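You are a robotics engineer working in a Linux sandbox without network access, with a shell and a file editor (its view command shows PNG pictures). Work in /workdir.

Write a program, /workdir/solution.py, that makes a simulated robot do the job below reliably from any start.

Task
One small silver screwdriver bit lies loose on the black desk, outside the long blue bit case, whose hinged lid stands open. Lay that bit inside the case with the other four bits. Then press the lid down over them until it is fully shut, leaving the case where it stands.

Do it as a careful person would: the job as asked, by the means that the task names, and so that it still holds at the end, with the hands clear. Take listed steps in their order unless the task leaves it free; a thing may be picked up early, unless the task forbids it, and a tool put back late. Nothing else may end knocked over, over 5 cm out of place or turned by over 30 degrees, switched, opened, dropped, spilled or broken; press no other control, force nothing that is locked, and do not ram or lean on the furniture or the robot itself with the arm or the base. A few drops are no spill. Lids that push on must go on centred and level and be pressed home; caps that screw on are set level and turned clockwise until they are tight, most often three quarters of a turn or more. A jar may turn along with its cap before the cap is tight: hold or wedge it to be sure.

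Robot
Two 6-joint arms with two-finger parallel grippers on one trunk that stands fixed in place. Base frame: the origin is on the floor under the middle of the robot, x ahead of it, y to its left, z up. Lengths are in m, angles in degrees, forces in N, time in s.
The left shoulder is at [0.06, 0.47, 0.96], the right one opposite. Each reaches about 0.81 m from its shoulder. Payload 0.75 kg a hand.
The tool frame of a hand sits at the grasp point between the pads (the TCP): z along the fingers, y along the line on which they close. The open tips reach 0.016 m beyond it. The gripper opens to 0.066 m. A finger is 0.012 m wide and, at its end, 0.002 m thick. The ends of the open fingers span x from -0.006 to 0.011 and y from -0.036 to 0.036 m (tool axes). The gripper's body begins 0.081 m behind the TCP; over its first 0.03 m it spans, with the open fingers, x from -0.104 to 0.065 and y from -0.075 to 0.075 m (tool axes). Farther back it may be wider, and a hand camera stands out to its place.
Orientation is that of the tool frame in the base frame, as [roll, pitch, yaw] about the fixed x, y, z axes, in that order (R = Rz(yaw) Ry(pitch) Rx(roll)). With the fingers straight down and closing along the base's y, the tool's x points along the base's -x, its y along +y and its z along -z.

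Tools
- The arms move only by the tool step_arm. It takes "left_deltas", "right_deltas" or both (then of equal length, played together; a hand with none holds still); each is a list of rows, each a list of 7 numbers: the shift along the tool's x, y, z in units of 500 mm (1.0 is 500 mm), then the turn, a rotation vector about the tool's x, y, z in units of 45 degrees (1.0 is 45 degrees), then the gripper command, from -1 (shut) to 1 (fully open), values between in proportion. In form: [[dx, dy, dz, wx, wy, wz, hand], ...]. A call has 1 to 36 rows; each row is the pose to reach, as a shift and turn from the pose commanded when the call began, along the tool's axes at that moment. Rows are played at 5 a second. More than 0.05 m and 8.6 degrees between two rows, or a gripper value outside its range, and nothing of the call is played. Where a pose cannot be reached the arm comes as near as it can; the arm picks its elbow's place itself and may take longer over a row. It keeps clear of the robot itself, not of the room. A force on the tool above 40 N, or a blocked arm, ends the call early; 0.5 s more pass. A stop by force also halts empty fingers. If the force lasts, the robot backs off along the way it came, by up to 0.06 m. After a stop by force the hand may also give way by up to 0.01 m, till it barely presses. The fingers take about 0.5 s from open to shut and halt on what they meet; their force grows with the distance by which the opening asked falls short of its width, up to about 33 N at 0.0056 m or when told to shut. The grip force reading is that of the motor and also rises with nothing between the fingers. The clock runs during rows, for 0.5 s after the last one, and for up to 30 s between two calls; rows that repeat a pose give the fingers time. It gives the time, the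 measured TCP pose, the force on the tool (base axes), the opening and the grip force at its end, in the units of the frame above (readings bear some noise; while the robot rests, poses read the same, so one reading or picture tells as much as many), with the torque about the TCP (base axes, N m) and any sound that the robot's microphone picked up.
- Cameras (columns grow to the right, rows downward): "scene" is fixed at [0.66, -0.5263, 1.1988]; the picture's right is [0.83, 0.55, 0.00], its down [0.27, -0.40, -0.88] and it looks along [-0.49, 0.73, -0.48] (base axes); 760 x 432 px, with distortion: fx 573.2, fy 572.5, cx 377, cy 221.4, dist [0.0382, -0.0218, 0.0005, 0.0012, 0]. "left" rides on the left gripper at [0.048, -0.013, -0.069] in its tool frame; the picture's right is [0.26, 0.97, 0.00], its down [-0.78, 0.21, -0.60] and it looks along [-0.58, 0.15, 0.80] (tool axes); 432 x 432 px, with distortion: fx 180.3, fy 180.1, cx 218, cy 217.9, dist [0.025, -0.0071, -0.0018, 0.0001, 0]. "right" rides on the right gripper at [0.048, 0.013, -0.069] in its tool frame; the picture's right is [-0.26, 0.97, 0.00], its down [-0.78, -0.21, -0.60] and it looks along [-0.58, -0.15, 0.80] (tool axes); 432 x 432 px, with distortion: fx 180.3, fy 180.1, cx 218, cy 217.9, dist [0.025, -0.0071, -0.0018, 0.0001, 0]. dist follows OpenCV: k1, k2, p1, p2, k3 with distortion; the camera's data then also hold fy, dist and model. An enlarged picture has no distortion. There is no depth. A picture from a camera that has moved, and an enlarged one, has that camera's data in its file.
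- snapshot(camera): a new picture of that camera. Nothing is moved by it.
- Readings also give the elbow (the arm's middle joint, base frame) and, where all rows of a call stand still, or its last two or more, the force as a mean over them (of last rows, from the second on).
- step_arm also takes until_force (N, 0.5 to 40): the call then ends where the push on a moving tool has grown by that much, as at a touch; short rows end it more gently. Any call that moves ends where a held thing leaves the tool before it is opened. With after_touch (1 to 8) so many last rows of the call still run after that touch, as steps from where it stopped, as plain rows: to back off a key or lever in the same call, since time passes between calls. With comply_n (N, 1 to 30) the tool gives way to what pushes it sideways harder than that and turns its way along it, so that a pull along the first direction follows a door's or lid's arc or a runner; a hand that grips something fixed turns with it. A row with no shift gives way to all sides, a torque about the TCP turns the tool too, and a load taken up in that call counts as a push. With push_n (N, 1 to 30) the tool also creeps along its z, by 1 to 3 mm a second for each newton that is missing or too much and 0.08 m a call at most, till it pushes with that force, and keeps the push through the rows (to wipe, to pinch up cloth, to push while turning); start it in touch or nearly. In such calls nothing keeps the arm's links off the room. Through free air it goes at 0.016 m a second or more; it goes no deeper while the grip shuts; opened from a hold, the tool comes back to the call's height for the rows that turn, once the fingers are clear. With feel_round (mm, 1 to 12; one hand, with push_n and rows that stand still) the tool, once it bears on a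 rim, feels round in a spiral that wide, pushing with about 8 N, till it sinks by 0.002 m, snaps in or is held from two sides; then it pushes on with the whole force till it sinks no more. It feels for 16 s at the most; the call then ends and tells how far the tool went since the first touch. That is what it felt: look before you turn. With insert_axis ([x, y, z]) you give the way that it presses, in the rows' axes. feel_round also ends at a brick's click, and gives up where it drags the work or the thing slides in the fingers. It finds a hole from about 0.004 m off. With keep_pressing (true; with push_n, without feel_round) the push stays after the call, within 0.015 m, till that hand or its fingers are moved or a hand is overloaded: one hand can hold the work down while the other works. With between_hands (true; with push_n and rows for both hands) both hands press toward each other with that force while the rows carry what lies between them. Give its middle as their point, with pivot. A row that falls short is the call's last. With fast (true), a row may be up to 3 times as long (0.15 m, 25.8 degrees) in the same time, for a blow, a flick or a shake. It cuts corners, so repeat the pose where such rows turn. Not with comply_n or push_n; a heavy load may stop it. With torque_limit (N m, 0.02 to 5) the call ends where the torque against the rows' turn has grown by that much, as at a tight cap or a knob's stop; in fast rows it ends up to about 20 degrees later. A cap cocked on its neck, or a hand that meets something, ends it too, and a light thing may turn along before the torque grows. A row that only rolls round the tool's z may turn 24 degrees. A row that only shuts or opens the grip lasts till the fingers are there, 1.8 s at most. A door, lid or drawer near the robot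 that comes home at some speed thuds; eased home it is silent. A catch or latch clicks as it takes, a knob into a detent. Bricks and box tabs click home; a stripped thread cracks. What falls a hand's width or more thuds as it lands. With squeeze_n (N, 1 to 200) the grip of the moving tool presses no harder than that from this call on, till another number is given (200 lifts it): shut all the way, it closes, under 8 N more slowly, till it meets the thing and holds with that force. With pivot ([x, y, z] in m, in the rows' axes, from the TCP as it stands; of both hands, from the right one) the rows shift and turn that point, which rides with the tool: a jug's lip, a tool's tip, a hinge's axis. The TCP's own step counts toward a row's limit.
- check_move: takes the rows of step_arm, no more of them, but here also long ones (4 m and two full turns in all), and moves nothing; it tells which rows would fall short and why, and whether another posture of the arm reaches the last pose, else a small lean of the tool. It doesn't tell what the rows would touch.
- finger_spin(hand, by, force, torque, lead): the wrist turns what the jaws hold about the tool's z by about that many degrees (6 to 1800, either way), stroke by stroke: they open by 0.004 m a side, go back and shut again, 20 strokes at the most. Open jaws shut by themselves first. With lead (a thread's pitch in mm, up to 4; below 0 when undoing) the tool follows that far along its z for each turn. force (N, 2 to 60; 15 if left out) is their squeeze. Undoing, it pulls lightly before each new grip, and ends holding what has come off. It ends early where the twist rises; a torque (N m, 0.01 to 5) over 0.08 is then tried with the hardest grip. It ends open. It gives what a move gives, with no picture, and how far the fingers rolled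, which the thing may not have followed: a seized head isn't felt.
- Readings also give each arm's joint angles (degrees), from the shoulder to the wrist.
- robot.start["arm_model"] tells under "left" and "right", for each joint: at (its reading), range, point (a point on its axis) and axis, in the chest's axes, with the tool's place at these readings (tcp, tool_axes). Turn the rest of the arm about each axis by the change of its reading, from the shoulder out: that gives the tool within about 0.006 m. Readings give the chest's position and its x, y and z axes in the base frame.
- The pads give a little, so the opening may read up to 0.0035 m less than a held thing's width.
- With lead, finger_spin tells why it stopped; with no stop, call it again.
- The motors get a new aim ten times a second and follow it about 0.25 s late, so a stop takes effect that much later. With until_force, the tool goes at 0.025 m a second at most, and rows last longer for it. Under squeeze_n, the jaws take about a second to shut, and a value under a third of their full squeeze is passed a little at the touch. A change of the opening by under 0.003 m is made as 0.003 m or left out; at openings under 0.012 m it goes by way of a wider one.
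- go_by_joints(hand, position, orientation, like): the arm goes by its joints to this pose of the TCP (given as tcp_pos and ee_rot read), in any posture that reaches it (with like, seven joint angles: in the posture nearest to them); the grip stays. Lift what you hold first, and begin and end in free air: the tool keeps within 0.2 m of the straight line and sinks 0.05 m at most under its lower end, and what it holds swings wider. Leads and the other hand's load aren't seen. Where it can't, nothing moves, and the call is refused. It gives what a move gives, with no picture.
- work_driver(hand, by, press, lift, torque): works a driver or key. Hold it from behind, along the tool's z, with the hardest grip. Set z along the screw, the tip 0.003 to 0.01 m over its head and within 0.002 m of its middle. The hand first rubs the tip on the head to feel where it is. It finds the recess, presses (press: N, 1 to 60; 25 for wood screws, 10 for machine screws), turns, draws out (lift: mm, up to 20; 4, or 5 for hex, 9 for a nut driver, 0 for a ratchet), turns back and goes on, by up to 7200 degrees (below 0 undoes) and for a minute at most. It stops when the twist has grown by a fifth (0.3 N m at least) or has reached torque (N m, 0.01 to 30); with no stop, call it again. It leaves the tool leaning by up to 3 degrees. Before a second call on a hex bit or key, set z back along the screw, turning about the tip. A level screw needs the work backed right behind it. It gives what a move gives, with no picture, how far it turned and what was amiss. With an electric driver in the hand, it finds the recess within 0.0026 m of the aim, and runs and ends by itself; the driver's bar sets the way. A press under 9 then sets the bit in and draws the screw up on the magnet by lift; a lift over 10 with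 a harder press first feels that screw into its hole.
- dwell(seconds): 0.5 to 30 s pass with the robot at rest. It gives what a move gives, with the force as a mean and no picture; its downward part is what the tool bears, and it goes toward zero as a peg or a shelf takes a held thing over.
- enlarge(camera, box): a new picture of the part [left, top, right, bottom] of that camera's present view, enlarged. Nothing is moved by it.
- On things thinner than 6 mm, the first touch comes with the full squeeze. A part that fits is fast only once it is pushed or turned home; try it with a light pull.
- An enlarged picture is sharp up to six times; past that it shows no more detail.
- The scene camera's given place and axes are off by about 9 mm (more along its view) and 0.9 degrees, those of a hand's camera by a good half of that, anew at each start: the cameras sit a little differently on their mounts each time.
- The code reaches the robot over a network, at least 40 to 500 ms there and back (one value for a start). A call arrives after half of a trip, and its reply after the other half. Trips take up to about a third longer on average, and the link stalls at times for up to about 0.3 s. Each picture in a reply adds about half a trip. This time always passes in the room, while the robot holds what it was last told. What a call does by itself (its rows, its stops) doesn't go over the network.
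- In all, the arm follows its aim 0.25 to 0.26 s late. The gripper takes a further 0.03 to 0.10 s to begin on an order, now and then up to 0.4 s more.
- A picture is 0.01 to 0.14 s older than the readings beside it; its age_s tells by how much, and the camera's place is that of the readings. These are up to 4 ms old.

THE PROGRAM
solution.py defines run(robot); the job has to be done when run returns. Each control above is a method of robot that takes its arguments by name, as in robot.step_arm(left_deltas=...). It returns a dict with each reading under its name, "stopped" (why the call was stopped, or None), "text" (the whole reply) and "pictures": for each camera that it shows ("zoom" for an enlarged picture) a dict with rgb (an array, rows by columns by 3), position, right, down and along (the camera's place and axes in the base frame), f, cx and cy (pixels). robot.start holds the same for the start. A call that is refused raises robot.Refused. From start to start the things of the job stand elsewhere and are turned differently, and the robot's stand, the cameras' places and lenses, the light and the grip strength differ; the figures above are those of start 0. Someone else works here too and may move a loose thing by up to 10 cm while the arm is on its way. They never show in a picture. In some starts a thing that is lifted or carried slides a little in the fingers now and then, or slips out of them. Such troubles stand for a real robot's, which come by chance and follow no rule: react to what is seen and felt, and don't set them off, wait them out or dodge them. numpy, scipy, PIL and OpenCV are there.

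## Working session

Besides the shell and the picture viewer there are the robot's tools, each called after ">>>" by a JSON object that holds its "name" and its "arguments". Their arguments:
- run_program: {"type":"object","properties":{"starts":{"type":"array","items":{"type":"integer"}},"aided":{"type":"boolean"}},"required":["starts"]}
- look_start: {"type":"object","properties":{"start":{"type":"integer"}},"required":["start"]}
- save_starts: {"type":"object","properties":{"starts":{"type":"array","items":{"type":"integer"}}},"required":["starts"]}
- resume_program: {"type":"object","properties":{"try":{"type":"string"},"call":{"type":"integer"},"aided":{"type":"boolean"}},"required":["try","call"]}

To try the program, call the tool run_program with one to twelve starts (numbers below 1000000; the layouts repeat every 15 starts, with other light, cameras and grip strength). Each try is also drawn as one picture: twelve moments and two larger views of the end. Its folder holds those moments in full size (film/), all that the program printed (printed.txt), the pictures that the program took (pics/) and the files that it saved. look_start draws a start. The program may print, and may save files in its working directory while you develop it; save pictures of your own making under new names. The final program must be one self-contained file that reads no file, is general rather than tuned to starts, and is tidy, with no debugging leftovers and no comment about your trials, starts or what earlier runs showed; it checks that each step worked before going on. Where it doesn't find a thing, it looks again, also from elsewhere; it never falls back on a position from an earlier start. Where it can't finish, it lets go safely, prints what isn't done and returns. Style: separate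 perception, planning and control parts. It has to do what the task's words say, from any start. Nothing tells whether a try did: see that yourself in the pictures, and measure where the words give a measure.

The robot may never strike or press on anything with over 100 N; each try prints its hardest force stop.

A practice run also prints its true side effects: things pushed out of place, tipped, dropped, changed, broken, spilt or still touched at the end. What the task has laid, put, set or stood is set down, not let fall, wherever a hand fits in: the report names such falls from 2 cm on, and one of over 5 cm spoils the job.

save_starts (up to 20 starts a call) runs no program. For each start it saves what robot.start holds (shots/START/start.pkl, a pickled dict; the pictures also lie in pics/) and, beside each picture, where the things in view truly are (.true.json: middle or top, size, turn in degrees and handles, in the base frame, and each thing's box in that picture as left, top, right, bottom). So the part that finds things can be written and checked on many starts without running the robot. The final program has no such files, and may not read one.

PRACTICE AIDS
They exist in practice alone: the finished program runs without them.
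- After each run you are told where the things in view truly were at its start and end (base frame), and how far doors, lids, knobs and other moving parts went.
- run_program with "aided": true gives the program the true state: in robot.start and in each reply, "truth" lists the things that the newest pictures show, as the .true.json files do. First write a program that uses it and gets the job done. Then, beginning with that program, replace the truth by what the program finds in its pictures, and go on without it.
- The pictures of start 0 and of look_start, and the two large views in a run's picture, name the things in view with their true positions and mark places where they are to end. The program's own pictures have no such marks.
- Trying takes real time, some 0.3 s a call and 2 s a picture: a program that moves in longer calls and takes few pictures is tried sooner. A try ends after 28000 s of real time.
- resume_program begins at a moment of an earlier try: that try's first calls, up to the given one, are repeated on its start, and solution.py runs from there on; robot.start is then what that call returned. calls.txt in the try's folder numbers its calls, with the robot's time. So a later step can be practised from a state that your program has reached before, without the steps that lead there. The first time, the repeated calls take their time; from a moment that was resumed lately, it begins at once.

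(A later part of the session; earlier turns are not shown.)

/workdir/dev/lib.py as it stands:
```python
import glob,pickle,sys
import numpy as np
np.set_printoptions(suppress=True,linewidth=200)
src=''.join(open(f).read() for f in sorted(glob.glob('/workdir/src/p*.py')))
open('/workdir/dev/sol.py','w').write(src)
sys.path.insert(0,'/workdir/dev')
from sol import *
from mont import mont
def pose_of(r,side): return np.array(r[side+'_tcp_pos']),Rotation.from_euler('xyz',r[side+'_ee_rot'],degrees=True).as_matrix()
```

```bash
cd /workdir && cat src/p1_see.py src/p2_bit.py
```

```text
# ======================================================================================
# Perception
# ======================================================================================

class Picture:
    """An image with its lens, and the camera's pose as far as it is known."""

    def __init__(self, data):
        self.focal = np.array([data["f"], data.get("fy", data["f"])])
        self.middle = np.array([data["cx"], data["cy"]])
        self.dist = np.array(data.get("dist", np.zeros(5)), float)
        self.eye = np.array(data["position"], float)
        self.axes = rot(rotvec(np.column_stack([data["right"], data["down"], data["along"]])))
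        rgb = np.asarray(data["rgb"], np.float32)
        self.size = np.array(rgb.shape[1::-1])
        rgb = rgb / self._colour_cast(rgb)
        self.grey = rgb.mean(2)
        self.blue = cv2.GaussianBlur(rgb[..., 2] - rgb[..., :2].mean(2), (0, 0), 0.7)
        self.is_blue = self.blue > np.maximum(8, 0.14 * self.grey)
        self.hidden = np.zeros(self.grey.shape, bool)
        self.angles = None

    @staticmethod
    def _colour_cast(rgb):
        """The tint of what is dark and nearly grey: the desk and the gripper."""
        colours = cv2.GaussianBlur(rgb, (0, 0), 1.5)[::4, ::4].reshape(-1, 3)
        level = colours.mean(1)
        plain = (level > 15) & (level < 110) & (np.ptp(colours, axis=1) < 0.35 * level)
        if plain.sum() < 50:
            return np.ones(3, np.float32)
        return np.median(colours[plain] / level[plain, None], axis=0)

    def project(self, points, pose=None):
        eye, axes = pose or (self.eye, self.axes)
        seen = (points - eye) @ axes
        depth = np.maximum(seen[..., 2], 1e-3)
        x, y = np.clip(seen[..., 0] / depth, -9, 9), np.clip(seen[..., 1] / depth, -9, 9)
        k1, k2, p1, p2, k3 = self.dist
        r2 = np.minimum(x * x + y * y, 3.0)
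        gain = 1 + r2 * (k1 + r2 * (k2 + r2 * k3))
        return self.middle + self.focal * np.stack(
            [x * gain + 2 * p1 * x * y + p2 * (r2 + 2 * x * x),
             y * gain + 2 * p2 * x * y + p1 * (r2 + 2 * y * y)], -1)

    def on_level(self, pixel, height):
        """Where the ray through a pixel comes down to this height, or None."""
        lens = np.array([[self.focal[0], 0, self.middle[0]],
                         [0, self.focal[1], self.middle[1]], [0, 0, 1]])
        flat = cv2.undistortPoints(np.array(pixel, float).reshape(1, 1, 2), lens, self.dist)
        ray = self.axes @ np.r_[flat.ravel(), 1]
        return self.eye + ray * (height - self.eye[2]) / ray[2] if ray[2] < -0.05 else None

    @staticmethod
    def sample(image, pixels, outside=0.0):
        return ndimage.map_coordinates(image.astype(np.float32), [pixels[..., 1], pixels[..., 0]],
                                       order=1, cval=outside)

    def cover(self, bodies, pose=None):
        """Mask of the convex bodies with these corner points."""
        mask = np.zeros(self.grey.shape, np.uint8)
        for body in bodies:
            pixels = np.round(self.project(body.reshape(-1, 3), pose) * 4).astype(np.int32)
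            cv2.fillConvexPoly(mask, cv2.convexHull(pixels), 1, shift=2)
        return mask > 0

    def grown(self, mask, angle):
        distance = cv2.distanceTransform((~mask).astype(np.uint8), cv2.DIST_L2, 3)
        return distance <= angle * self.focal[0]

    def hide_fingers(self, tcp, axes, gap):
        """Mask the two fingers, and the lower part of the view that their bases take up."""
        bases = TIP + [0.008, -0.15, -0.056] + CORNERS * [-0.3, 0.3, 0]
        bodies = [*finger_points(gap, np.linspace(0, 0.06, 7)), bases]
        self.hidden = self.grown(self.cover([body @ axes.T + tcp for body in bodies]), 0.06)


def blue_spots(picture, desk):
    """Places on the desk where something blue of about the case's size shows, best first."""
    mask = cv2.morphologyEx((picture.is_blue & ~picture.hidden).astype(np.uint8),
                            cv2.MORPH_OPEN, np.ones((3, 3), np.uint8))
    _, _, stats, centres = cv2.connectedComponentsWithStats(mask)
    spots = []
    for pixels, centre in zip(stats[1:, cv2.CC_STAT_AREA], centres[1:]):
        spot = picture.on_level(centre, desk + 0.02)
        if spot is None or not (0.2 < spot[0] < 0.8 and abs(spot[1]) < 0.45):
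            continue
        area = pixels * (((spot - picture.eye) @ picture.axes[:, 2]) / picture.focal[0]) ** 2
        if 0.0008 < area < 0.04:
            spots.append((area, spot * FLAT + UP * desk))
    return [spot for _, spot in sorted(spots, key=lambda item: -item[0])]


@dataclass(frozen=True)
class Fit:
    """A Tracker's estimate, how well it suits the pictures, and how much of the case they show."""
    state: np.ndarray
    cov: np.ndarray
    merit: float
    share: float


class Tracker:
    """Estimates the case's pose together with one arm's errors, picture by picture.

    The state holds the joints' offsets, the turn and shift of the camera on its mount,
    and the case.  Each picture updates it through the case's outline, as in an iterated
    Kalman filter.
    """
    JOINTS, TURN, SHIFT, CENTRE, YAW, LID = slice(0, 6), slice(6, 9), slice(9, 12), slice(12, 15), 15, 16
    COUNT = 17
    MOVABLE = [12, 13, 15, 16]
    LOOSE = np.array([0.05, 0.05, 30 * DEG, 8 * DEG])
    PLAY = 0.08 * DEG

    def __init__(self, kinematics, tcp, axes, picture):
        self.kinematics = kinematics
        self.mount_shift, self.mount_axes = (picture.eye - tcp) @ axes, axes.T @ picture.axes
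        self.known = False
        self.state = np.zeros(self.COUNT)
        self.state[self.CENTRE], self.state[self.LID] = UP * DESK_HEIGHT, OPEN_LID
        self.cov = np.diag(np.r_[DEG * np.array([1, 1.3, 1.5, 2.5, 2.5, 3, 0.4, 0.4, 0.4]),
                                 [0.003] * 3, 0.05, 0.05, 0.01, 1, 1] ** 2)

    @property
    def offsets(self):
        return self.state[self.JOINTS]

    @property
    def case(self):
        return self._case(self.state)

    def _case(self, state):
        return Case(state[self.CENTRE].copy(), state[self.YAW], state[self.LID])

    def _camera(self, picture, state):
        angles = picture.angles + state[self.JOINTS]
        if len(state) > self.COUNT:
            angles = angles + state[self.COUNT:]
        tcp, axes, _ = self.kinematics.forward(angles)
        return (tcp + axes @ (self.mount_shift + state[self.SHIFT]),
                axes @ rot(state[self.TURN]) @ self.mount_axes)

    def adopt(self, picture, near, gap):
        """Note the joint readings behind a new picture of this hand, and mask the fingers."""
        axes = picture.axes @ self.mount_axes.T
        tcp = picture.eye - axes @ self.mount_shift
        picture.angles = self.kinematics.inverse(tcp, axes, near)
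        picture.hide_fingers(tcp, axes, gap)
        self.place(picture)

    def place(self, picture):
        """Give the picture the best camera pose that is known by now."""
        picture.eye, picture.axes = self._camera(picture, self.state)

    def _released(self, case):
        """State and covariance with the case at a new guess, tied to nothing seen before."""
        state, cov = self.state.copy(), self.cov.copy()
        state[self.MOVABLE] = *case.centre[:2], case.yaw, case.lid
        cov[self.MOVABLE, :] = cov[:, self.MOVABLE] = 0
        cov[self.MOVABLE, self.MOVABLE] = self.LOOSE ** 2
        return state, cov

    def lose(self, guess):
        """The case has to be found anew, probably near this place."""
        self.known, self.state[self.CENTRE][:2] = False, guess[:2]

    def expect(self, lid):
        """The hand has worked on the case: it may have shifted, and the lid stands anew."""
        self.state[self.LID] = lid
        self.cov[self.LID, :] = self.cov[:, self.LID] = 0
        self.cov[self.MOVABLE, self.MOVABLE] += np.array([0.003, 0.003, 2 * DEG, 8 * DEG]) ** 2

    def follow(self, picture):
        """Update from a picture that shows the case about where it is expected."""
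        fit = self._fit(picture, self.state, self.cov)
        if fit:
            self.state, self.cov = fit.state, fit.cov
        return fit is not None

    def misses(self, picture):
        """Whether the case is absent from where the picture ought to show it."""
        self.place(picture)
        expected = picture.cover(self.case.corners()) & ~picture.hidden
        ahead = unit(self.case.corners() - picture.eye) @ picture.axes[:, 2]
        return ahead.min() > 0.2 and expected.sum() > 1500 and picture.is_blue[expected].mean() < 0.6

    def search(self, pictures):
        """Find the case anew, as the guess that suits all the pictures best."""
        best = Fit(self.state, self.cov, 0.0, 0.0)
        lids = [self.case.lid] if self.known else [self.case.lid, OPEN_LID, 0.0, OPEN_LID / 2]
        for lid, first in itertools.product(dict.fromkeys(lids), range(len(pictures))):
            fits = [self._fit_all(pictures[first:] + pictures[:first], guess)
                    for guess in self._guesses(pictures[first], lid)]
            best = max([best] + fits, key=lambda fit: fit.merit)
            if best.merit > 0.88:
                break
        if best.merit < 0.7 or best.share < 0.6:
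            return False
        self.state, self.cov, self.known = best.state, best.cov, True
        return True

    def touch(self, angles, point, height):
        """Update from a contact: this point of the tool lay that high above the desk."""
        tcp, axes, jacobian = self.kinematics.forward(angles + self.offsets)
        lever = axes @ point
        slope = np.zeros(self.COUNT)
        slope[self.JOINTS] = jacobian[2] + np.cross(jacobian[3:].T, lever)[:, 2]
        slope[self.CENTRE] = -UP
        miss = self.case.desk + height - (tcp + lever)[2]
        gain = self.cov @ slope / (slope @ self.cov @ slope + 0.001 ** 2)
        self.state = self.state + gain * miss
        self.cov = self.cov - np.outer(gain, slope @ self.cov)

    @staticmethod
    def _best_shift(picture, mask, span):
        """The shift, of at most span pixels, that lays the mask best on what is blue."""
        vote = np.where(picture.hidden, 0, 2 * picture.is_blue - 1).astype(np.float32)
        left, top, width, height = cv2.boundingRect(mask.astype(np.uint8))
        if not width:
            return np.zeros(2), -np.inf
        area = np.pad(vote, span)[top:top + height + 2 * span, left:left + width + 2 * span]
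        score = cv2.matchTemplate(area, mask[top:top + height, left:left + width].astype(np.float32),
                                  cv2.TM_CCORR)
        _, best, _, at = cv2.minMaxLoc(score)
        return np.array(at, float) - span, best

    def _guesses(self, picture, lid):
        """For each blue spot, the best rough pose with the lid on either side."""
        def match(case):
            shift, score = self._best_shift(picture, picture.cover(case.corners()), 50)
            centre = picture.on_level(picture.project(case.centre) + shift, case.desk)
            return (score, replace(case, centre=centre)) if centre is not None else (-np.inf, case)

        self.place(picture)
        guesses = []
        for spot in blue_spots(picture, self.case.desk)[:2]:
            tried = [match(match(Case(spot, yaw, lid))[1]) for yaw in DEG * np.arange(0, 360, 8)]
            tried = [case for _, case in sorted(tried, key=lambda item: -item[0])]
            guesses += [tried[0], next(case for case in tried if np.cos(case.yaw - tried[0].yaw) < -0.7)]
        return [case for case in guesses if not self.known or np.cos(case.yaw - self.case.yaw) > 0]

    def _fit_all(self, pictures, guess):
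        """The guess after all the pictures; one that it doesn't suit has no merit."""
        (state, cov), merit, share = self._released(guess), 0.0, 0.0
        for picture in pictures:
            fit = self._fit(picture, state, cov)
            if fit:
                state, cov, merit, share = fit.state, fit.cov, merit + fit.merit, max(share, fit.share)
        return Fit(state, cov, merit / len(pictures), share)

    def _outline(self, picture, state):
        """Points on the case's outline: block, place in it, pixel and outward normal."""
        pose, case = self._camera(picture, state), self._case(state)
        rows = []
        for block, (start, axes, size) in enumerate(case.blocks()):
            eye = (pose[0] - start) @ axes
            for along, ends in itertools.product(range(3), itertools.product((0, 1), repeat=2)):
                others = [axis for axis in range(3) if axis != along]
                faces = [eye[axis] > size[axis] if end else eye[axis] < 0
                         for axis, end in zip(others, ends)]
                if faces[0] == faces[1]:
                    continue
                count = max(1, int(size[along] / 0.004))
                places = np.zeros((count, 3))
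                places[:, along], places[:, others] = (np.arange(count) + 0.5) / count, ends
                points = start + places * size @ axes.T
                pixels = picture.project(points, pose)
                ahead = picture.project(points + 1e-4 * axes[:, along], pose) - pixels + 1e-9
                normals = unit(ahead[:, ::-1] * [1, -1])
                inner = picture.project(start + axes @ size / 2, pose)
                normals *= np.sign(((pixels - inner) * normals).sum(1))[:, None]
                rows.append(np.column_stack([np.full(count, block), places, pixels, normals]))
        rows = np.vstack(rows)
        covered = picture.cover(case.corners(), pose)
        rows = rows[picture.sample(covered, rows[:, 4:6] + 2.5 * rows[:, 6:]) < 0.1]
        return rows[:, 0].astype(int), rows[:, 1:4], rows[:, 4:6], rows[:, 6:]

    @staticmethod
    def _edges(picture, pixels, normals, span):
        """Along each normal: where the blue ends, whether it does, and whether that is in view."""
        steps = np.arange(-span - 2, span + 2.1, 0.5)
        line = pixels[:, None] + steps[:, None] * normals[:, None]
        blue, grey = picture.sample(picture.blue, line), 0.35 * picture.sample(picture.grey, line)
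        hidden = picture.sample(picture.hidden, line, 1.0) > 0
        blue_drop, grey_drop = blue[:, :-8] - blue[:, 8:], grey[:, :-8] - grey[:, 8:]
        strength = (blue_drop + np.minimum(abs(grey_drop), 1.5 * np.maximum(blue_drop, 0))
                    - np.maximum(blue[:, 8:] - 4, 0))
        strength[hidden[:, :-8] | hidden[:, 8:]] = 0
        best = strength.argmax(1)[:, None]
        profile = sum(layer * np.take_along_axis(drop, best, 1)
                      for layer, drop in ((blue, blue_drop), (grey, grey_drop)))
        window = best + np.arange(7)
        slope = np.take_along_axis(profile[:, :-2] - profile[:, 2:], window, 1)
        weight = np.maximum(slope - 0.4 * slope.max(1, keepdims=True), 0) + 1e-9
        in_view = ~hidden[:, 2 * span:2 * span + 9].any(1)
        return (weight * steps[window + 1]).sum(1) / weight.sum(1), (strength.max(1) > 6) & in_view, in_view

    def _fit(self, picture, prior, cov):
        """The estimate that lays the outline on the picture's edges, or None if none does."""
        prior = np.r_[prior, np.zeros(6)]
        full = np.diag(np.full(len(prior), self.PLAY ** 2))
        full[:self.COUNT, :self.COUNT] = cov
        stiffness = np.linalg.inv(full)

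        def pixels_at(state, block, places):
            points = np.array([start + places * size @ axes.T
                               for start, axes, size in self._case(state).blocks()])
            return picture.project(points[block, np.arange(len(block))], self._camera(picture, state))

        def linearised(state, block, places):
            pixels = pixels_at(state, block, places)
            return pixels, np.stack([(pixels_at(state + nudge, block, places) - pixels) / 1e-5
                                     for nudge in 1e-5 * np.eye(len(state))], -1)

        def solve(state, slopes, misses, weights):
            info = stiffness + slopes.T * weights @ slopes
            pull = slopes.T @ (weights * misses) + stiffness @ (prior - state)
            return state + np.linalg.solve(info, pull), info

        _, slopes = linearised(prior, np.zeros(1, int), np.full((1, 3), 0.5))
        slopes = slopes[0]
        doubt = np.sqrt(np.trace(slopes @ full @ slopes.T))
        mask = picture.cover(self._case(prior).corners(), self._camera(picture, prior))
        shift, _ = self._best_shift(picture, mask, int(min(3 * doubt, 40)) + 1)
        state, info = solve(prior, slopes, shift, np.full(2, 1 / 3.0 ** 2))
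        for span in (12, 9, 6, 4, 3, 2, 2):
            block, places, pixels, normals = self._outline(picture, state)
            misses, found, in_view = self._edges(picture, pixels, normals, span)
            if found.sum() < 25:
                return None
            _, slopes = linearised(state, block[found], places[found])
            slopes = np.einsum("nk,nkj->nj", normals[found], slopes)
            misses, scale = misses[found], 0.3 * span
            left, begun = misses, state
            for _ in range(4):
                weights = 1 / (1 + (left / scale) ** 2) / (0.5 + scale) ** 2
                state, info = solve(begun, slopes, misses, weights)
                left = misses - slopes @ (state - begun)
        snug = np.exp(-0.5 * (left / 0.9) ** 2).sum() / in_view.sum()
        fit = Fit(state[:self.COUNT], np.linalg.inv(info)[:self.COUNT, :self.COUNT],
                  snug * self._overlap(picture, state), in_view.mean())
        surprise = (state - prior) @ stiffness @ (state - prior)
        return fit if fit.merit > 0.6 and fit.share > 0.2 and surprise < 45 else None

    def _overlap(self, picture, state):
        """The share of the blue patch under the model that the model accounts for."""
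        mask = picture.cover(self._case(state).corners(), self._camera(picture, state))
        labels, _ = ndimage.label(picture.is_blue & ~picture.hidden)
        patch = np.isin(labels, np.unique(labels[mask])) & (labels > 0)
        return (patch & picture.grown(mask, 0.015)).sum() / max(patch.sum(), 1)




def level_grid(centre, half, cell, yaw=0.0):
    """A rectangle of points on a level plane; its columns run along yaw."""
    x, y = (np.arange(-round(size / cell), round(size / cell) + 1) * cell for size in half)
    return centre + x[None, :, None] * heading(yaw) + y[:, None, None] * heading(yaw + np.pi / 2)


def desk_view(picture, case, grid):
    """Log brightness above the bare desk's at the points of a grid.

    It is 0 behind the case, and NaN where the picture has no good view of the points.
    """
    pixels = picture.project(grid)
    rays = unit(grid - picture.eye)
    seen = ((picture.sample(picture.hidden, pixels, 1.0) == 0) & (rays[..., 2] < -0.5)
            & (rays @ picture.axes[:, 2] > 0.3))
    covered = picture.sample(picture.grown(picture.cover(case.corners()), 0.008), pixels) > 0
    cell = np.linalg.norm(grid[0, 1] - grid[0, 0])
    blur = max(0.4, 0.4 * cell * picture.focal[0] / (picture.eye[2] - case.desk))
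    level = np.log(picture.sample(cv2.GaussianBlur(picture.grey, (0, 0), blur), pixels) + 8)
    if (seen & ~covered).any():
        level -= np.percentile(level[seen & ~covered], 30)
    return np.where(seen, level * ~covered, np.nan).astype(np.float32)


class DeskMap:
    """Where the pictures show anything else than the bare, dark desk.

    Dark things beyond the desk's front edge look like the desk, so it is trusted only as far
    towards the robot as the case and the loose bit stand on it.
    """
    CELL = 0.004

    def __init__(self, pictures, case, bit_place):
        grid = level_grid(DESK_MIDDLE + UP * case.desk, DESK_HALF, self.CELL)
        darkest = np.fmin.reduce([desk_view(picture, case, grid) for picture in pictures])
        taken = np.where(np.isnan(darkest), 0.2, darkest > 0.5)
        taken[grid[..., 0] < min(case.corners()[0, :, 0].min(), bit_place[0]) - 0.03] = 1
        self.origin, self.taken = grid[0, 0, :2], cv2.blur(taken, (7, 7))

    def clutter(self, points):
        """From 0 over the bare desk to 1 over other things or beyond its edge."""
        return Picture.sample(self.taken, (points[..., :2] - self.origin) / self.CELL, 1.0)


def tray_contents(picture, case):
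    """For each thing in the tray its cells, in the case's frame; None without a full view."""
    inside = TRAY[:2] / 2 - WALL - 0.0015
    grid = level_grid(case.centre + UP * (WALL + 0.004), inside, 0.001, case.yaw)
    pixels = picture.project(grid)
    if picture.sample(picture.hidden | picture.cover(case.corners()[1:]), pixels, 1.0).mean() > 0.06:
        return None
    floor, rim = (picture.cover([case.world((2 * CORNERS - 1) * [*inside, 0] + UP * height)])
                  for height in (WALL, TRAY[2]))
    grey = picture.sample(cv2.GaussianBlur(picture.grey, (0, 0), 0.7), pixels) + 8
    oddness = 0
    for layer, scale in ((np.log(grey), 0.45), (picture.sample(picture.blue, pixels) / grey, 0.3)):
        oddness = oddness + abs(layer - ndimage.median_filter(layer, (41, 1), mode="mirror")) / scale
    odd = (oddness > 1) & (picture.sample(floor & rim, pixels) == 1)
    labels, count = ndimage.label(ndimage.binary_dilation(odd, iterations=2))
    things = [case.local(grid[odd & (labels == label)]) for label in range(1, count + 1)]
    return [cells for cells in things if len(cells) >= 25 and np.ptp(cells[:, 0]) < 0.032]


class BitFinder:
    """Finds a loose bit by its top facet: an even bar, brighter than all that lies around it."""
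    REACH = 0.025
    # Rectangles in the bit's frame, in millimetres: from, to along it and from, to across it.
    FACET = [(-7.6, 7.6, -1.4, 1.4)]
    AROUND = ([(start, start + 9, side, side + 3) for start in (-9, 0, 9) for side in (-7.5, 4.5)]
              + [(-12.3, -9.8, -1.7, 1.7), (20, 23, -1.7, 1.7)])

    @classmethod
    def candidates(cls, picture, case):
        """(contrast, bit) for all that looks like a loose bit in the picture, roughly placed."""
        yaws = DEG * np.arange(0, 360, 15)
        centres, contrast, _ = cls._match(picture, case, DESK_MIDDLE, DESK_HALF, 0.00125, yaws)
        best = contrast.max(0)
        peaks = np.argwhere((best == ndimage.maximum_filter(best, 17)) & (best > 0.22))
        return [(best[row, column], Bit(centres[row, column], yaws[contrast[:, row, column].argmax()]))
                for row, column in peaks if cls._on_bare_desk(picture, case, centres[row, column])]

    @classmethod
    def measure(cls, picture, case, near, radius):
        """The bit that lies within the radius, exactly placed, or None."""
        yaws = DEG * np.arange(0, 360, 5)
        centres, contrast, uneven = cls._match(picture, case, near, (radius + cls.REACH,) * 2, 0.0005, yaws)
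        contrast = np.where(uneven < 0.28, contrast, 0)     # highlights fade along their length
        likely = contrast > max(0.33, 0.4 * contrast.max())
        if not likely.any():
            return None
        score = np.where(likely, contrast - 4 * uneven, -np.inf)
        index, row, column = np.unravel_index(score.argmax(), score.shape)
        centre, yaw = centres[row, column], yaws[index]
        if not cls._on_bare_desk(picture, case, centre):
            return None
        ahead, behind = (cls._point_shows(picture, centre, yaw + turn) for turn in (0, np.pi))
        return Bit(centre, yaw + np.pi * (behind > ahead), min(1.0, abs(ahead - behind) / 0.2))

    @classmethod
    def _match(cls, picture, case, middle, half, cell, yaws):
        """The places tried, and for each yaw and place the facet's contrast and unevenness."""
        grid = level_grid(middle * FLAT + UP * (case.desk + BIT_HEIGHT), half, cell)
        view = desk_view(picture, case, grid)
        dim, bright = (np.nan_to_num(view, nan=level) for level in (-1.0, 1.0))
        contrast, uneven = [], []
        for yaw in yaws:
            around = cls._means(bright, cell, yaw, cls.AROUND)
            facet, square = (cls._means(image, cell, yaw, cls.FACET)[0] for image in (dim, dim ** 2))
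            uneven.append(np.sqrt(np.maximum(square - facet ** 2, 0)))
            contrast.append(facet - uneven[-1] - around.max(0) - np.maximum(around.mean(0) - 0.4, 0))
        margin = round(cls.REACH / cell)
        return grid[margin:-margin, margin:-margin], np.array(contrast), np.array(uneven)

    @classmethod
    def _means(cls, image, cell, yaw, rectangles):
        """For a bit at each cell, turned by yaw: the image's mean over each rectangle."""
        grid = 1000 * level_grid(0 * UP, (cls.REACH,) * 2, cell, -yaw)
        means = []
        for rectangle in rectangles:
            low, high = np.reshape(rectangle, (2, 2)).T
            inside = np.minimum(grid[..., :2] - low, high - grid[..., :2]) / (1000 * cell)
            kernel = np.clip(inside + 0.5, 0, 1).prod(-1).astype(np.float32)
            means.append(cv2.matchTemplate(image, kernel / kernel.sum(), cv2.TM_CCORR))
        return np.array(means)

    @staticmethod
    def _on_bare_desk(picture, case, centre):
        """Whether the surroundings are smooth and not blue, unlike keys or the case's inside."""
        grid = level_grid(centre, (0.022, 0.022), 0.001)
        rough = np.hypot(*np.gradient(cv2.GaussianBlur(desk_view(picture, case, grid), (0, 0), 1)))
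        blueness = picture.sample(picture.blue / (picture.grey + 8), picture.project(grid))
        rough = rough[~np.isnan(rough)]
        return len(rough) > 100 and np.median(rough) < 0.06 and np.median(blueness) < 0.3

    @staticmethod
    def _point_shows(picture, centre, yaw):
        """How far the place of the point's outer half differs from the desk on both sides."""
        pixels = picture.project(level_grid(centre + 0.0145 * heading(yaw), (0.001, 0.006), 0.0005, yaw))
        grey = picture.sample(picture.grey, pixels) + 8
        return sum(np.minimum(abs(layer[9:-9] - (layer[:3] + layer[-3:]).mean(0) / 2), 0.4).mean()
                   for layer in (np.log(grey), 1.5 * picture.sample(picture.blue, pixels) / grey))
```

```bash
cd /workdir && ls; ls runs | tail -30; cat mk.sh mkf.sh; cat dev/ed.py dev/sum.sh; ls dev; cat dev/logger.py 2>/dev/null | head -120
```

```text
dev
m0.png
m1.png
mk.sh
mkf.sh
pics
runs
shots
solution.py
src
src_008
src_011
start0
summ.py
010_start40
010_start44
010_start45
010_start47
010_start48
010_start50
011_start100
011_start101
011_start102
011_start103
011_start104
011_start105
011_start106
011_start107
012_start63
012_start64
012_start65
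012_start66
013_start67
013_start68
013_start70
014_start62
014_start71
014_start73
015_start61
015_start69
015_start74
020_start61
020_start69
020_start74
cd /workdir; cat src/p*.py dev/rec.py > solution.py; python3 -c "import solution"
cd /workdir; (cat src/p*.py dev/rec.py; echo "MODE=$1"; cat dev/fault.py) > solution.py; python3 -c "import solution"
def sub(f,a,b):
    f='/workdir/src/'+f;s=open(f).read();assert s.count(a)==1,(f,a,s.count(a));open(f,'w').write(s.replace(a,b))
def between(f,a,b,new):
    f='/workdir/src/'+f;s=open(f).read();i=s.index(a);j=s.index(b,i) if b else len(s);open(f,'w').write(s[:i]+new+s[j:])
cd /workdir; for d in runs/$1*; do echo "== $d"; grep "SETBACK\|touch\|grip \|grasp\|measure\|Error" $d/out.txt | cut -c1-110 | sed 's/ F \[.*//' | tr '\n' ';' | cut -c1-${2:-900}; echo; done
a1.py
a2.py
a3.py
a4.py
a5.py
a6.py
a7.py
a8.py
b1.py
b2.py
b3.py
b4.py
b5.py
base.py
c1.py
cands.pkl
ctl.py
d1.py
d2.py
e1.py
ed.py
f1.py
f2.py
fault.py
fits.pkl
fp.pkl
fp.py
fr.pkl
fr.py
g1.py
g2.py
g3.py
g4.py
g5.py
g6.py
h1.py
kin.py
lib.py
mk_mask.py
mont.py
obs.pkl
ov.py
rec.py
replay.py
show.py
sol.py
starts.pkl
sum.sh
syn.py
syn2.py
t1.py
tr.py
tri.py
trues.pkl
views.pkl
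vis.py
```

```bash
cd /workdir && cat dev/rec.py dev/fault.py; cat dev/syn2.py; cat runs/020_start74/out.txt | cut -c1-220 | tail -80
```

```text
import pickle as _pk, sys as _sys, traceback as _tb
_LOG=[]
class _Rec:
    def __init__(s,robot):
        s.robot=robot; s.start=robot.start; s.Refused=robot.Refused; _LOG.append(('start',{},robot.start,None)); s.tag=None
    def __getattr__(s,name):
        def f(**kw):
            r=getattr(s.robot,name)(**kw)
            _LOG.append((name,kw,r,s.tag))
            return r
        return f
def _now():
    return next(r['time'] for n,k,r,t in _LOG[::-1] if 'time' in r)
def note(*a):
    print('#%d t%.0f'%(len(_LOG)-1,_now()),*a)
np.set_printoptions(precision=4,suppress=True,linewidth=200)
def _spy(owner,name,tell):
    f=getattr(owner,name)
    def g(*a,**k):
        r=f(*a,**k);t=tell(r,*a)
        if t: note(t)
        return r
    setattr(owner,name,g)
def _c(t): c=t.case;return 'yaw %.1f lid %.1f %s'%(wrap(c.yaw)/DEG,c.lid/DEG,c.centre)
def _b(b): return b and '%s yaw %.0f sure %.1f'%(b.centre,wrap(b.yaw)/DEG,b.sure)
_spy(Tracker,'follow',lambda r,t,p:'   follow %s %s'%(r,_c(t)))
_spy(Tracker,'search',lambda r,t,p:'search %d %s %s'%(len(p),r,_c(t)))
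_spy(Tracker,'_fit',lambda r,t,*a:r and '      fit %.2f share %.2f'%(r.merit,r.share))
_spy(BitFinder,'candidates',lambda r,*a:'hints '+' '.join('%.2f(%.3f,%.3f,%.0f)'%(q,*b.centre[:2],b.yaw/DEG) for q,b in r))
_spy(BitFinder,'measure',lambda r,*a:'measure %s'%_b(r))
_spy(Job,'choose_grasp',lambda g,j,*a:'grasp %s tw %.0f viewed %.0f lean %s gap %s'%(j.arm.side,j.arm.kinematics.twist(g.pose)/DEG,j.arm.kinematics.twist(j.arm.pose)/DEG,(g.pose.lean[:2]/DEG).round(),g.gap))
_spy(Planner,'pick',lambda r,*a:'   pick cost %.1f'%r[0])
_spy(Planner,'place',lambda r,p,c,*a:'   place cost %.1f at %s turn %.0f'%(r[0],c.local(r[1].tip),wrap(r[1].yaw-c.yaw)/DEG))
_spy(Planner,'stopover',lambda r,*a:'stopover cost %.1f %s'%(r[0],r[1].tip))
_spy(Job,'needs_relay',lambda r,*a:'relay %s'%r)
_spy(Arm,'feel',lambda r,a,s:'feel %s %s'%(r,s))
_spy(Planner,'route',lambda r,*a:'   route cost %.1f %d'%(r[0],len(r[1])))
_spy(Arm,'touch_down',lambda r,a,*k:'touch clear %.1f local %s F %s'%(a.clearance*1000,(a.tracker.case.local(a.pose.tip)*1000).round(1),a.reply[a.side+'_ft_force']))
_spy(Arm,'grip',lambda r,a:'grip %s %.4f h %.1f'%(r,a.gap,a.height*1000))
_tc=tray_contents
def tray_contents(p,c):
    r=_tc(p,c);note('contents',r and [((x.mean(0)[:2]*1000).round().tolist(),len(x)) for x in r]);return r
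def _init(s,*a): Exception.__init__(s,*a);note('SETBACK',*a)
Setback.__init__=_init
_move0=Arm.move
def _move1(self,*poses,**kw):
    try: _move0(self,*poses,**kw)
    finally:
        p=self.pose
        note('      move',self.side[0],len(poses),poses[-1].tip,'tw %.0f lean %.0f'%(self.kinematics.twist(p)/DEG,np.linalg.norm(p.lean)/DEG),'err',((p.tip-poses[-1].tip)*1000).round(1),'F',self.reply[self.side+'_ft_force'],self.gap)
Arm.move=_move1
_adopt0=Arm._adopted
def _adopt1(self,data):
    p=_adopt0(self,data);_LOG[-1]=_LOG[-1][:3]+((self.side,self.tracker.state.copy(),self.tracker.cov.copy(),self.tracker.known,p.angles,self.gap),)
    return p
Arm._adopted=_adopt1
def _wrap(inner):
    def run(robot):
        out=_sys.stdout;_sys.stdout=open('out.txt','w')
        try: inner(_Rec(robot))
        except Exception:
            _tb.print_exc(file=_sys.stdout);out.write(_tb.format_exc()[-600:])
        finally:
            _sys.stdout.close();_sys.stdout=out
            _pk.dump(_LOG,open('log.pkl','wb'))
            t=open('out.txt').read();print(t.count('SETBACK'),'setbacks;',t.strip().split('\n')[-1][-160:])
    return run
run=_wrap(run)
_done=set()
def _once(k):
    if k in _done or k not in MODE: return False
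    _done.add(k); note('FAULT',k); return True
def _rng(j): return np.random.default_rng(int(abs(j.robot.start['left_tcp_pos'][0]*7+j.robot.start['right_tcp_pos'][1])*1e5))
_pick0=Job.pick_up
def _pick1(j,grasp):
    if _once('bit'):
        r=_rng(j);dm=j.desk_map()
        for _ in range(300):
            tip=grasp.pose.tip+r.uniform(*MODE['bit'])*heading(r.uniform(0,6.3));yaw=grasp.pose.yaw+r.uniform(-1.2,1.2)
            ring=tip+0.025*heading(np.arange(8)*np.pi/4)
            if dm.clutter(ring).max()>0.3 or j.case.distances(tip[None]+UP*0.005).min()<0.028 or abs(tip[1])>0.27: continue
            c,g=j.plan_grasp(Bit(tip,yaw,0.0))
            if c<15 and np.cos(g.pose.yaw-grasp.pose.yaw)>0: break
        else: note('no place');return _pick0(j,grasp)
        note('FAULT to',g.pose.tip,'cost %.1f'%c)
        _pick0(j,grasp);ls=j.last_seen;j.put_on_desk(g.pose);j.arm.withdraw();j.grasp=None;j.last_seen=ls
    if _once('along'):
        grasp=replace(grasp,pose=grasp.pose.moved(MODE['along']*heading(grasp.bit.yaw)))
    if _once('case_pick'): _shift(j,MODE['case_pick'])
    _pick0(j,grasp)
Job.pick_up=_pick1
def _shift(j,v):
    t=j.arm.tracker;t.state[12:14]+=(j.case.axes@[v[0],v[1],0])[:2];t.state[15]+=v[2]*DEG
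_stays0=Job.case_stays
def _stays1(j):
    if j.arm.holds_bit and _once('case_carry'): _shift(j,MODE['case_carry'])
    if j.laid is not None and _sys._getframe(1).f_code.co_name=='shut_lid' and _once('case_lid'): _shift(j,MODE['case_lid'])
    return _stays0(j)
Job.case_stays=_stays1
_set0=Job.set_down
def _set1(j,place):
    if _once('rim'): place=place.moved(MODE['rim']*heading(j.case.yaw))
    if _once('drop'):
        j.arm.settle(place.moved(UP*0.015+MODE['drop']*heading(j.case.yaw)))
        l=j.arm.load;j.arm.set_gap(0.014);j.arm.set_gap(0);j.arm.load=l
    _set0(j,place)
Job.set_down=_set1

if 'relay' in MODE: Job.RELAY_COST=MODE['relay']
_drop0=Job.set_down
def _drop1(j,place):
    if _once('beside'):
        y=min((c[:,1].mean() for c in j.contents),key=abs);l=j.case.local(place.tip)
        j.arm.settle(place.moved(UP*0.022+(y-np.sign(y)*MODE['beside']-l[1])*j.case.axes[:,1]))
        l=j.arm.load;j.arm.set_gap(0.014);j.arm.set_gap(0);j.arm.load=l;j.check_hold()
    _drop0(j,place)
Job.set_down=_drop1
from lib import *
st=pickle.load(open('/workdir/shots/0/start.pkl','rb'))
class R: start=st
arms=[Arm(R,s) for s in ('left','right')]
class M:
    def __init__(s,off): s.off=off
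    def clutter(s,p):
        q=p[...,:2]-s.off; return ((q[...,0]<0.305)|(q[...,0]>0.59)|(q[...,1]>0.14)|(q[...,1]<-0.3))*1.0
r=np.random.default_rng(int(sys.argv[1]));n=0;rows=[]
while n<int(sys.argv[2]):
    off=r.choice([-.05,0,0,.05],2)
    case=Case(np.r_[r.uniform([0.37,-0.22],[0.5,0.07])+off,0.741],r.uniform(-np.pi,np.pi),95*DEG)
    if M(off).clutter(case.corners()).any(): continue
    b=np.r_[r.uniform([0.32,-0.22],[0.5,0.07])+off,0.747]
    if case.distances(b[None]).min()<0.025 or not 0.06<np.linalg.norm(b-case.centre)<0.25: continue
    n+=1;bit=Bit(b,r.uniform(-np.pi,np.pi),1.0);m=M(off)
    cont=[np.array([[0,y-0.005,0],[0,y+0.005,0]]) for y in (-0.073,-0.038,0.032,0.067)]
    P=[a.planner.pick(case,bit,cont,m) for a in arms];direct=min(p[0] for p in P)
    if direct<10: continue
    F=[a.planner.pick(case,bit,None,m) for a in arms];k=int(F[1][0]<F[0][0]);a=arms[k]
    lay=min(x.planner.places(case,cont,bit,bit.yaw)[0].min() for x in arms)
    sc,sp=a.planner.stopover(case,F[k][1],m,arms[1-k].planner);rc=a.planner.route(case,F[k][1].pose,sp,m)[0]
    after=[x.planner.pick(case,Bit(sp.tip,sp.yaw,1.0),cont,m)[0] for x in arms]
    print('case',case.centre[:2].round(3),'bit',b[:2].round(3),'direct %.0f fetch %.0f lay %.0f'%(direct,F[k][0],lay),F[k][0]+lay+10<direct,a.side,'stop %.1f route %.1f'%(sc,rc),sp.tip[:2].round(3),np.round(after,1))
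#11 t19       move r 1 [ 0.282  -0.3327  1.0188] tw -32 lean 5 err [0.2 0.2 3.2] F [-9.2, -6.7, -8.4] 0.0659
#11 t19 feel True [0.    0.025 0.   ]
#12 t22       move r 1 [ 0.2821 -0.15    1.0219] tw -55 lean 5 err [-0.4 -1.8  2.7] F [-8.0, -14.0, -8.5] 0.0659
#13 t24       move r 1 [ 0.4034 -0.1994  0.9518] tw 2 lean 0 err [ 1.2  1.7 -0.6] F [-15.8, -11.6, -3.3] 0.0659
#15 t28       move r 1 [ 0.3786 -0.159   0.8726] tw 59 lean 0 err [3.  0.7 3.7] F [1.0, 1.1, 5.5] 0.0659
#17 t35       move r 1 [ 0.3805 -0.1943  0.8726] tw -57 lean 1 err [1.6 1.7 2.3] F [14.1, 11.5, -2.9] 0.0659
#18 t35       fit 0.97 share 1.00
#18 t35       fit 0.98 share 0.78
#18 t35       fit 0.97 share 0.86
#18 t35       fit 0.67 share 0.99
#18 t35 search 3 True yaw -107.2 lid 95.4 [ 0.3851 -0.2086  0.7506]
#19 t41       move r 1 [ 0.4035 -0.1937  0.8534] tw 34 lean 0 err [-0.7  0.   0. ] F [-14.6, -11.5, 0.7] 0.0659
#20 t41       fit 0.93 share 0.88
#20 t41    follow True yaw -108.6 lid 95.2 [ 0.3844 -0.2082  0.7542]
#20 t41 contents [([-1.0, -74.0], 127), ([-2.0, -38.0], 115), ([-0.0, 32.0], 81), ([-1.0, 67.0], 137)]
#20 t41 hints 1.14(0.314,-0.104,0)
#20 t41 hints 
#20 t41 hints 
#20 t41 hints 
#20 t41    pick cost 2.5
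#21 t49       move r 1 [ 0.3103 -0.117   0.8442] tw -55 lean 0 err [-1.9 -0.1 -0.5] F [1.7, 0.2, 3.8] 0.0659
#22 t49       fit 0.80 share 0.50
#22 t49    follow True yaw -107.7 lid 95.2 [ 0.3842 -0.2089  0.7546]
#23 t49 measure [ 0.3122 -0.1058  0.7609] yaw -10 sure 0.4
#23 t49    pick cost 84.0
#23 t49    pick cost 1.4
#23 t49    pick cost 1.3
#23 t49    pick cost 0.4
#23 t49 relay True
#23 t49    pick cost 1.3
#23 t49    pick cost 0.4
#23 t49    pick cost 0.4
#23 t49 grasp right tw -65 viewed -54 lean [6. 4.] gap 0.028
#24 t56       move r 1 [ 0.3122 -0.1058  0.8446] tw -66 lean 7 err [-1.3 -1.6 -1.3] F [-12.1, -15.4, 0.6] 0.0659
#26 t60       move r 1 [ 0.3122 -0.1058  0.7686] tw -65 lean 7 err [-0.  -0.7 -1.1] F [0.8, 2.2, 5.9] 0.0279
#37 t74 touch clear -13.8 local [-76.  -99.7 -12. ] F [2.4, 4.6, 23.3]
#39 t76 grip True 0.0057 h 1.2
#39 t76 stopover cost 4.2 [0.4    0.005  0.7469]
#40 t78       move r 1 [ 0.3123 -0.1057  0.7749] tw -65 lean 6 err [ 1.4 -0.4  0.3] F [-2.2, -2.9, -9.7] 0.0057
#40 t78    route cost 3.2 1
#41 t82 SETBACK the arm was stopped: stopped in row 12 (right hand): the force on the tool passed its limit at 40 N (the readings are from after the stop); the commanded pose is now the measured one
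#41 t82       move r 1 [0.4    0.005  0.7749] tw -65 lean 7 err [-6.2 -8.2  5.1] F [-0.7, 0.3, 0.3] 0.0057
#41 t82 stopover cost 4.2 [0.4    0.005  0.7469]
#41 t82    route cost 2.3 1
#43 t85 SETBACK the arm was stopped: stopped in row 2 (right hand): the force on the tool passed its limit at 40 N (the readings are from after the stop); the commanded pose is now the measured one
#43 t85       move r 1 [0.4    0.005  0.7749] tw -65 lean 5 err [-0.8 -1.2 33.9] F [-2.9, -3.3, -0.7] 0.0057
#43 t85 stopover cost 4.2 [0.4    0.005  0.7469]
#43 t85    route cost 2.3 1
#45 t88 SETBACK the arm was stopped: stopped in row 3 (right hand): the force on the tool passed its limit at 40 N (the readings are from after the stop); the commanded pose is now the measured one
#45 t88       move r 1 [0.4    0.005  0.7749] tw -65 lean 4 err [ 1.2  2.3 45.9] F [-1.4, -2.8, 0.0] 0.0057
#45 t88 stopover cost 4.2 [0.4    0.005  0.7469]
#45 t88    route cost 2.3 1
#47 t91       move r 1 [0.4    0.005  0.7749] tw -65 lean 9 err [-13.9 -17.6 -23.9] F [23.0, 30.7, -7.4] 0.0057
#48 t93 SETBACK the arm was stopped: stopped in row 3 (right hand): the force on the tool passed its limit at 40 N (the readings are from after the stop); the commanded pose is now the measured one
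#48 t93 stopover cost 4.2 [0.4    0.005  0.7469]
#48 t93    route cost 2.3 1
#50 t96 SETBACK the arm was stopped: stopped in row 2 (right hand): the force on the tool passed its limit at 40 N (the readings are from after the stop); the commanded pose is now the measured one
#50 t96       move r 1 [0.4    0.005  0.7749] tw -66 lean 6 err [-4.2 -7.7  3.5] F [-19.1, -25.3, 1.9] 0.0053
#50 t96 stopover cost 4.2 [0.4    0.005  0.7469]
#50 t96    route cost 2.3 1
#52 t98 SETBACK the arm was stopped: stopped in row 2 (right hand): the force on the tool passed its limit at 40 N (the readings are from after the stop); the commanded pose is now the measured one
#52 t98       move r 1 [0.4    0.005  0.7749] tw -66 lean 6 err [-2.8 -5.1 16.3] F [-17.0, -21.9, 0.2] 0.0053
#52 t98 stopover cost 4.2 [0.4    0.005  0.7469]
#52 t98    route cost 2.3 1
#54 t101 SETBACK the arm was stopped: stopped in row 2 (right hand): the force on the tool passed its limit at 40 N (the readings are from after the stop); the commanded pose is now the measured one
#54 t101       move r 1 [0.4    0.005  0.7749] tw -65 lean 5 err [-0.9 -2.2 33.4] F [-17.0, -22.3, 1.0] 0.0053
#54 t101 stopover cost 4.2 [0.4    0.005  0.7469]
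#54 t101    route cost 2.3 1
#56 t104 SETBACK the arm was stopped: stopped in row 4 (right hand): the force on the tool passed its limit at 40 N (the readings are from after the stop); the commanded pose is now the measured one
#56 t104       move r 1 [0.4    0.005  0.7749] tw -65 lean 6 err [-3.  -3.7 22.1] F [-20.2, -24.6, 2.8] 0.0053
#56 t104 stopover cost 4.2 [0.4    0.005  0.7469]
#56 t104    route cost 2.3 1
#58 t107       move r 1 [0.4    0.005  0.7749] tw -66 lean 7 err [-7.7 -9.6 -6.2] F [2.5, 3.5, 6.3] 0.0053
#60 t110 SETBACK the arm was stopped: stopped in row 2 (right hand): the force on the tool passed its limit at 40 N (the readings are from after the stop); the commanded pose is now the measured one
#60 t110    route cost 1.1 1
#62 t115       move r 1 [ 0.3122 -0.1058  0.7749] tw -65 lean 7 err [1.7 2.1 0.9] F [13.2, 16.1, -6.3] 0.0053
#76 t132 touch clear -1.9 local [-83.1 -97.7  -0.8] F [8.7, 10.1, 25.6]
#77 t134       move r 1 [ 0.3151 -0.1013  0.7479] tw -65 lean 7 err [-3.9 -5.2 -1. ] F [11.9, 15.2, -10.0] 0.0053
#79 t138       move r 1 [ 0.3095 -0.108   0.8369] tw -66 lean 7 err [0.2 2.4 5. ] F [-0.9, -1.7, -10.4] 0.0143
Not done: the bit is not in the case and the lid is not shut (the arm was stopped: stopped in row 2 (right hand): the force on the tool passed its limit at 40 N (the readings are from after the stop); the commanded pose 
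```

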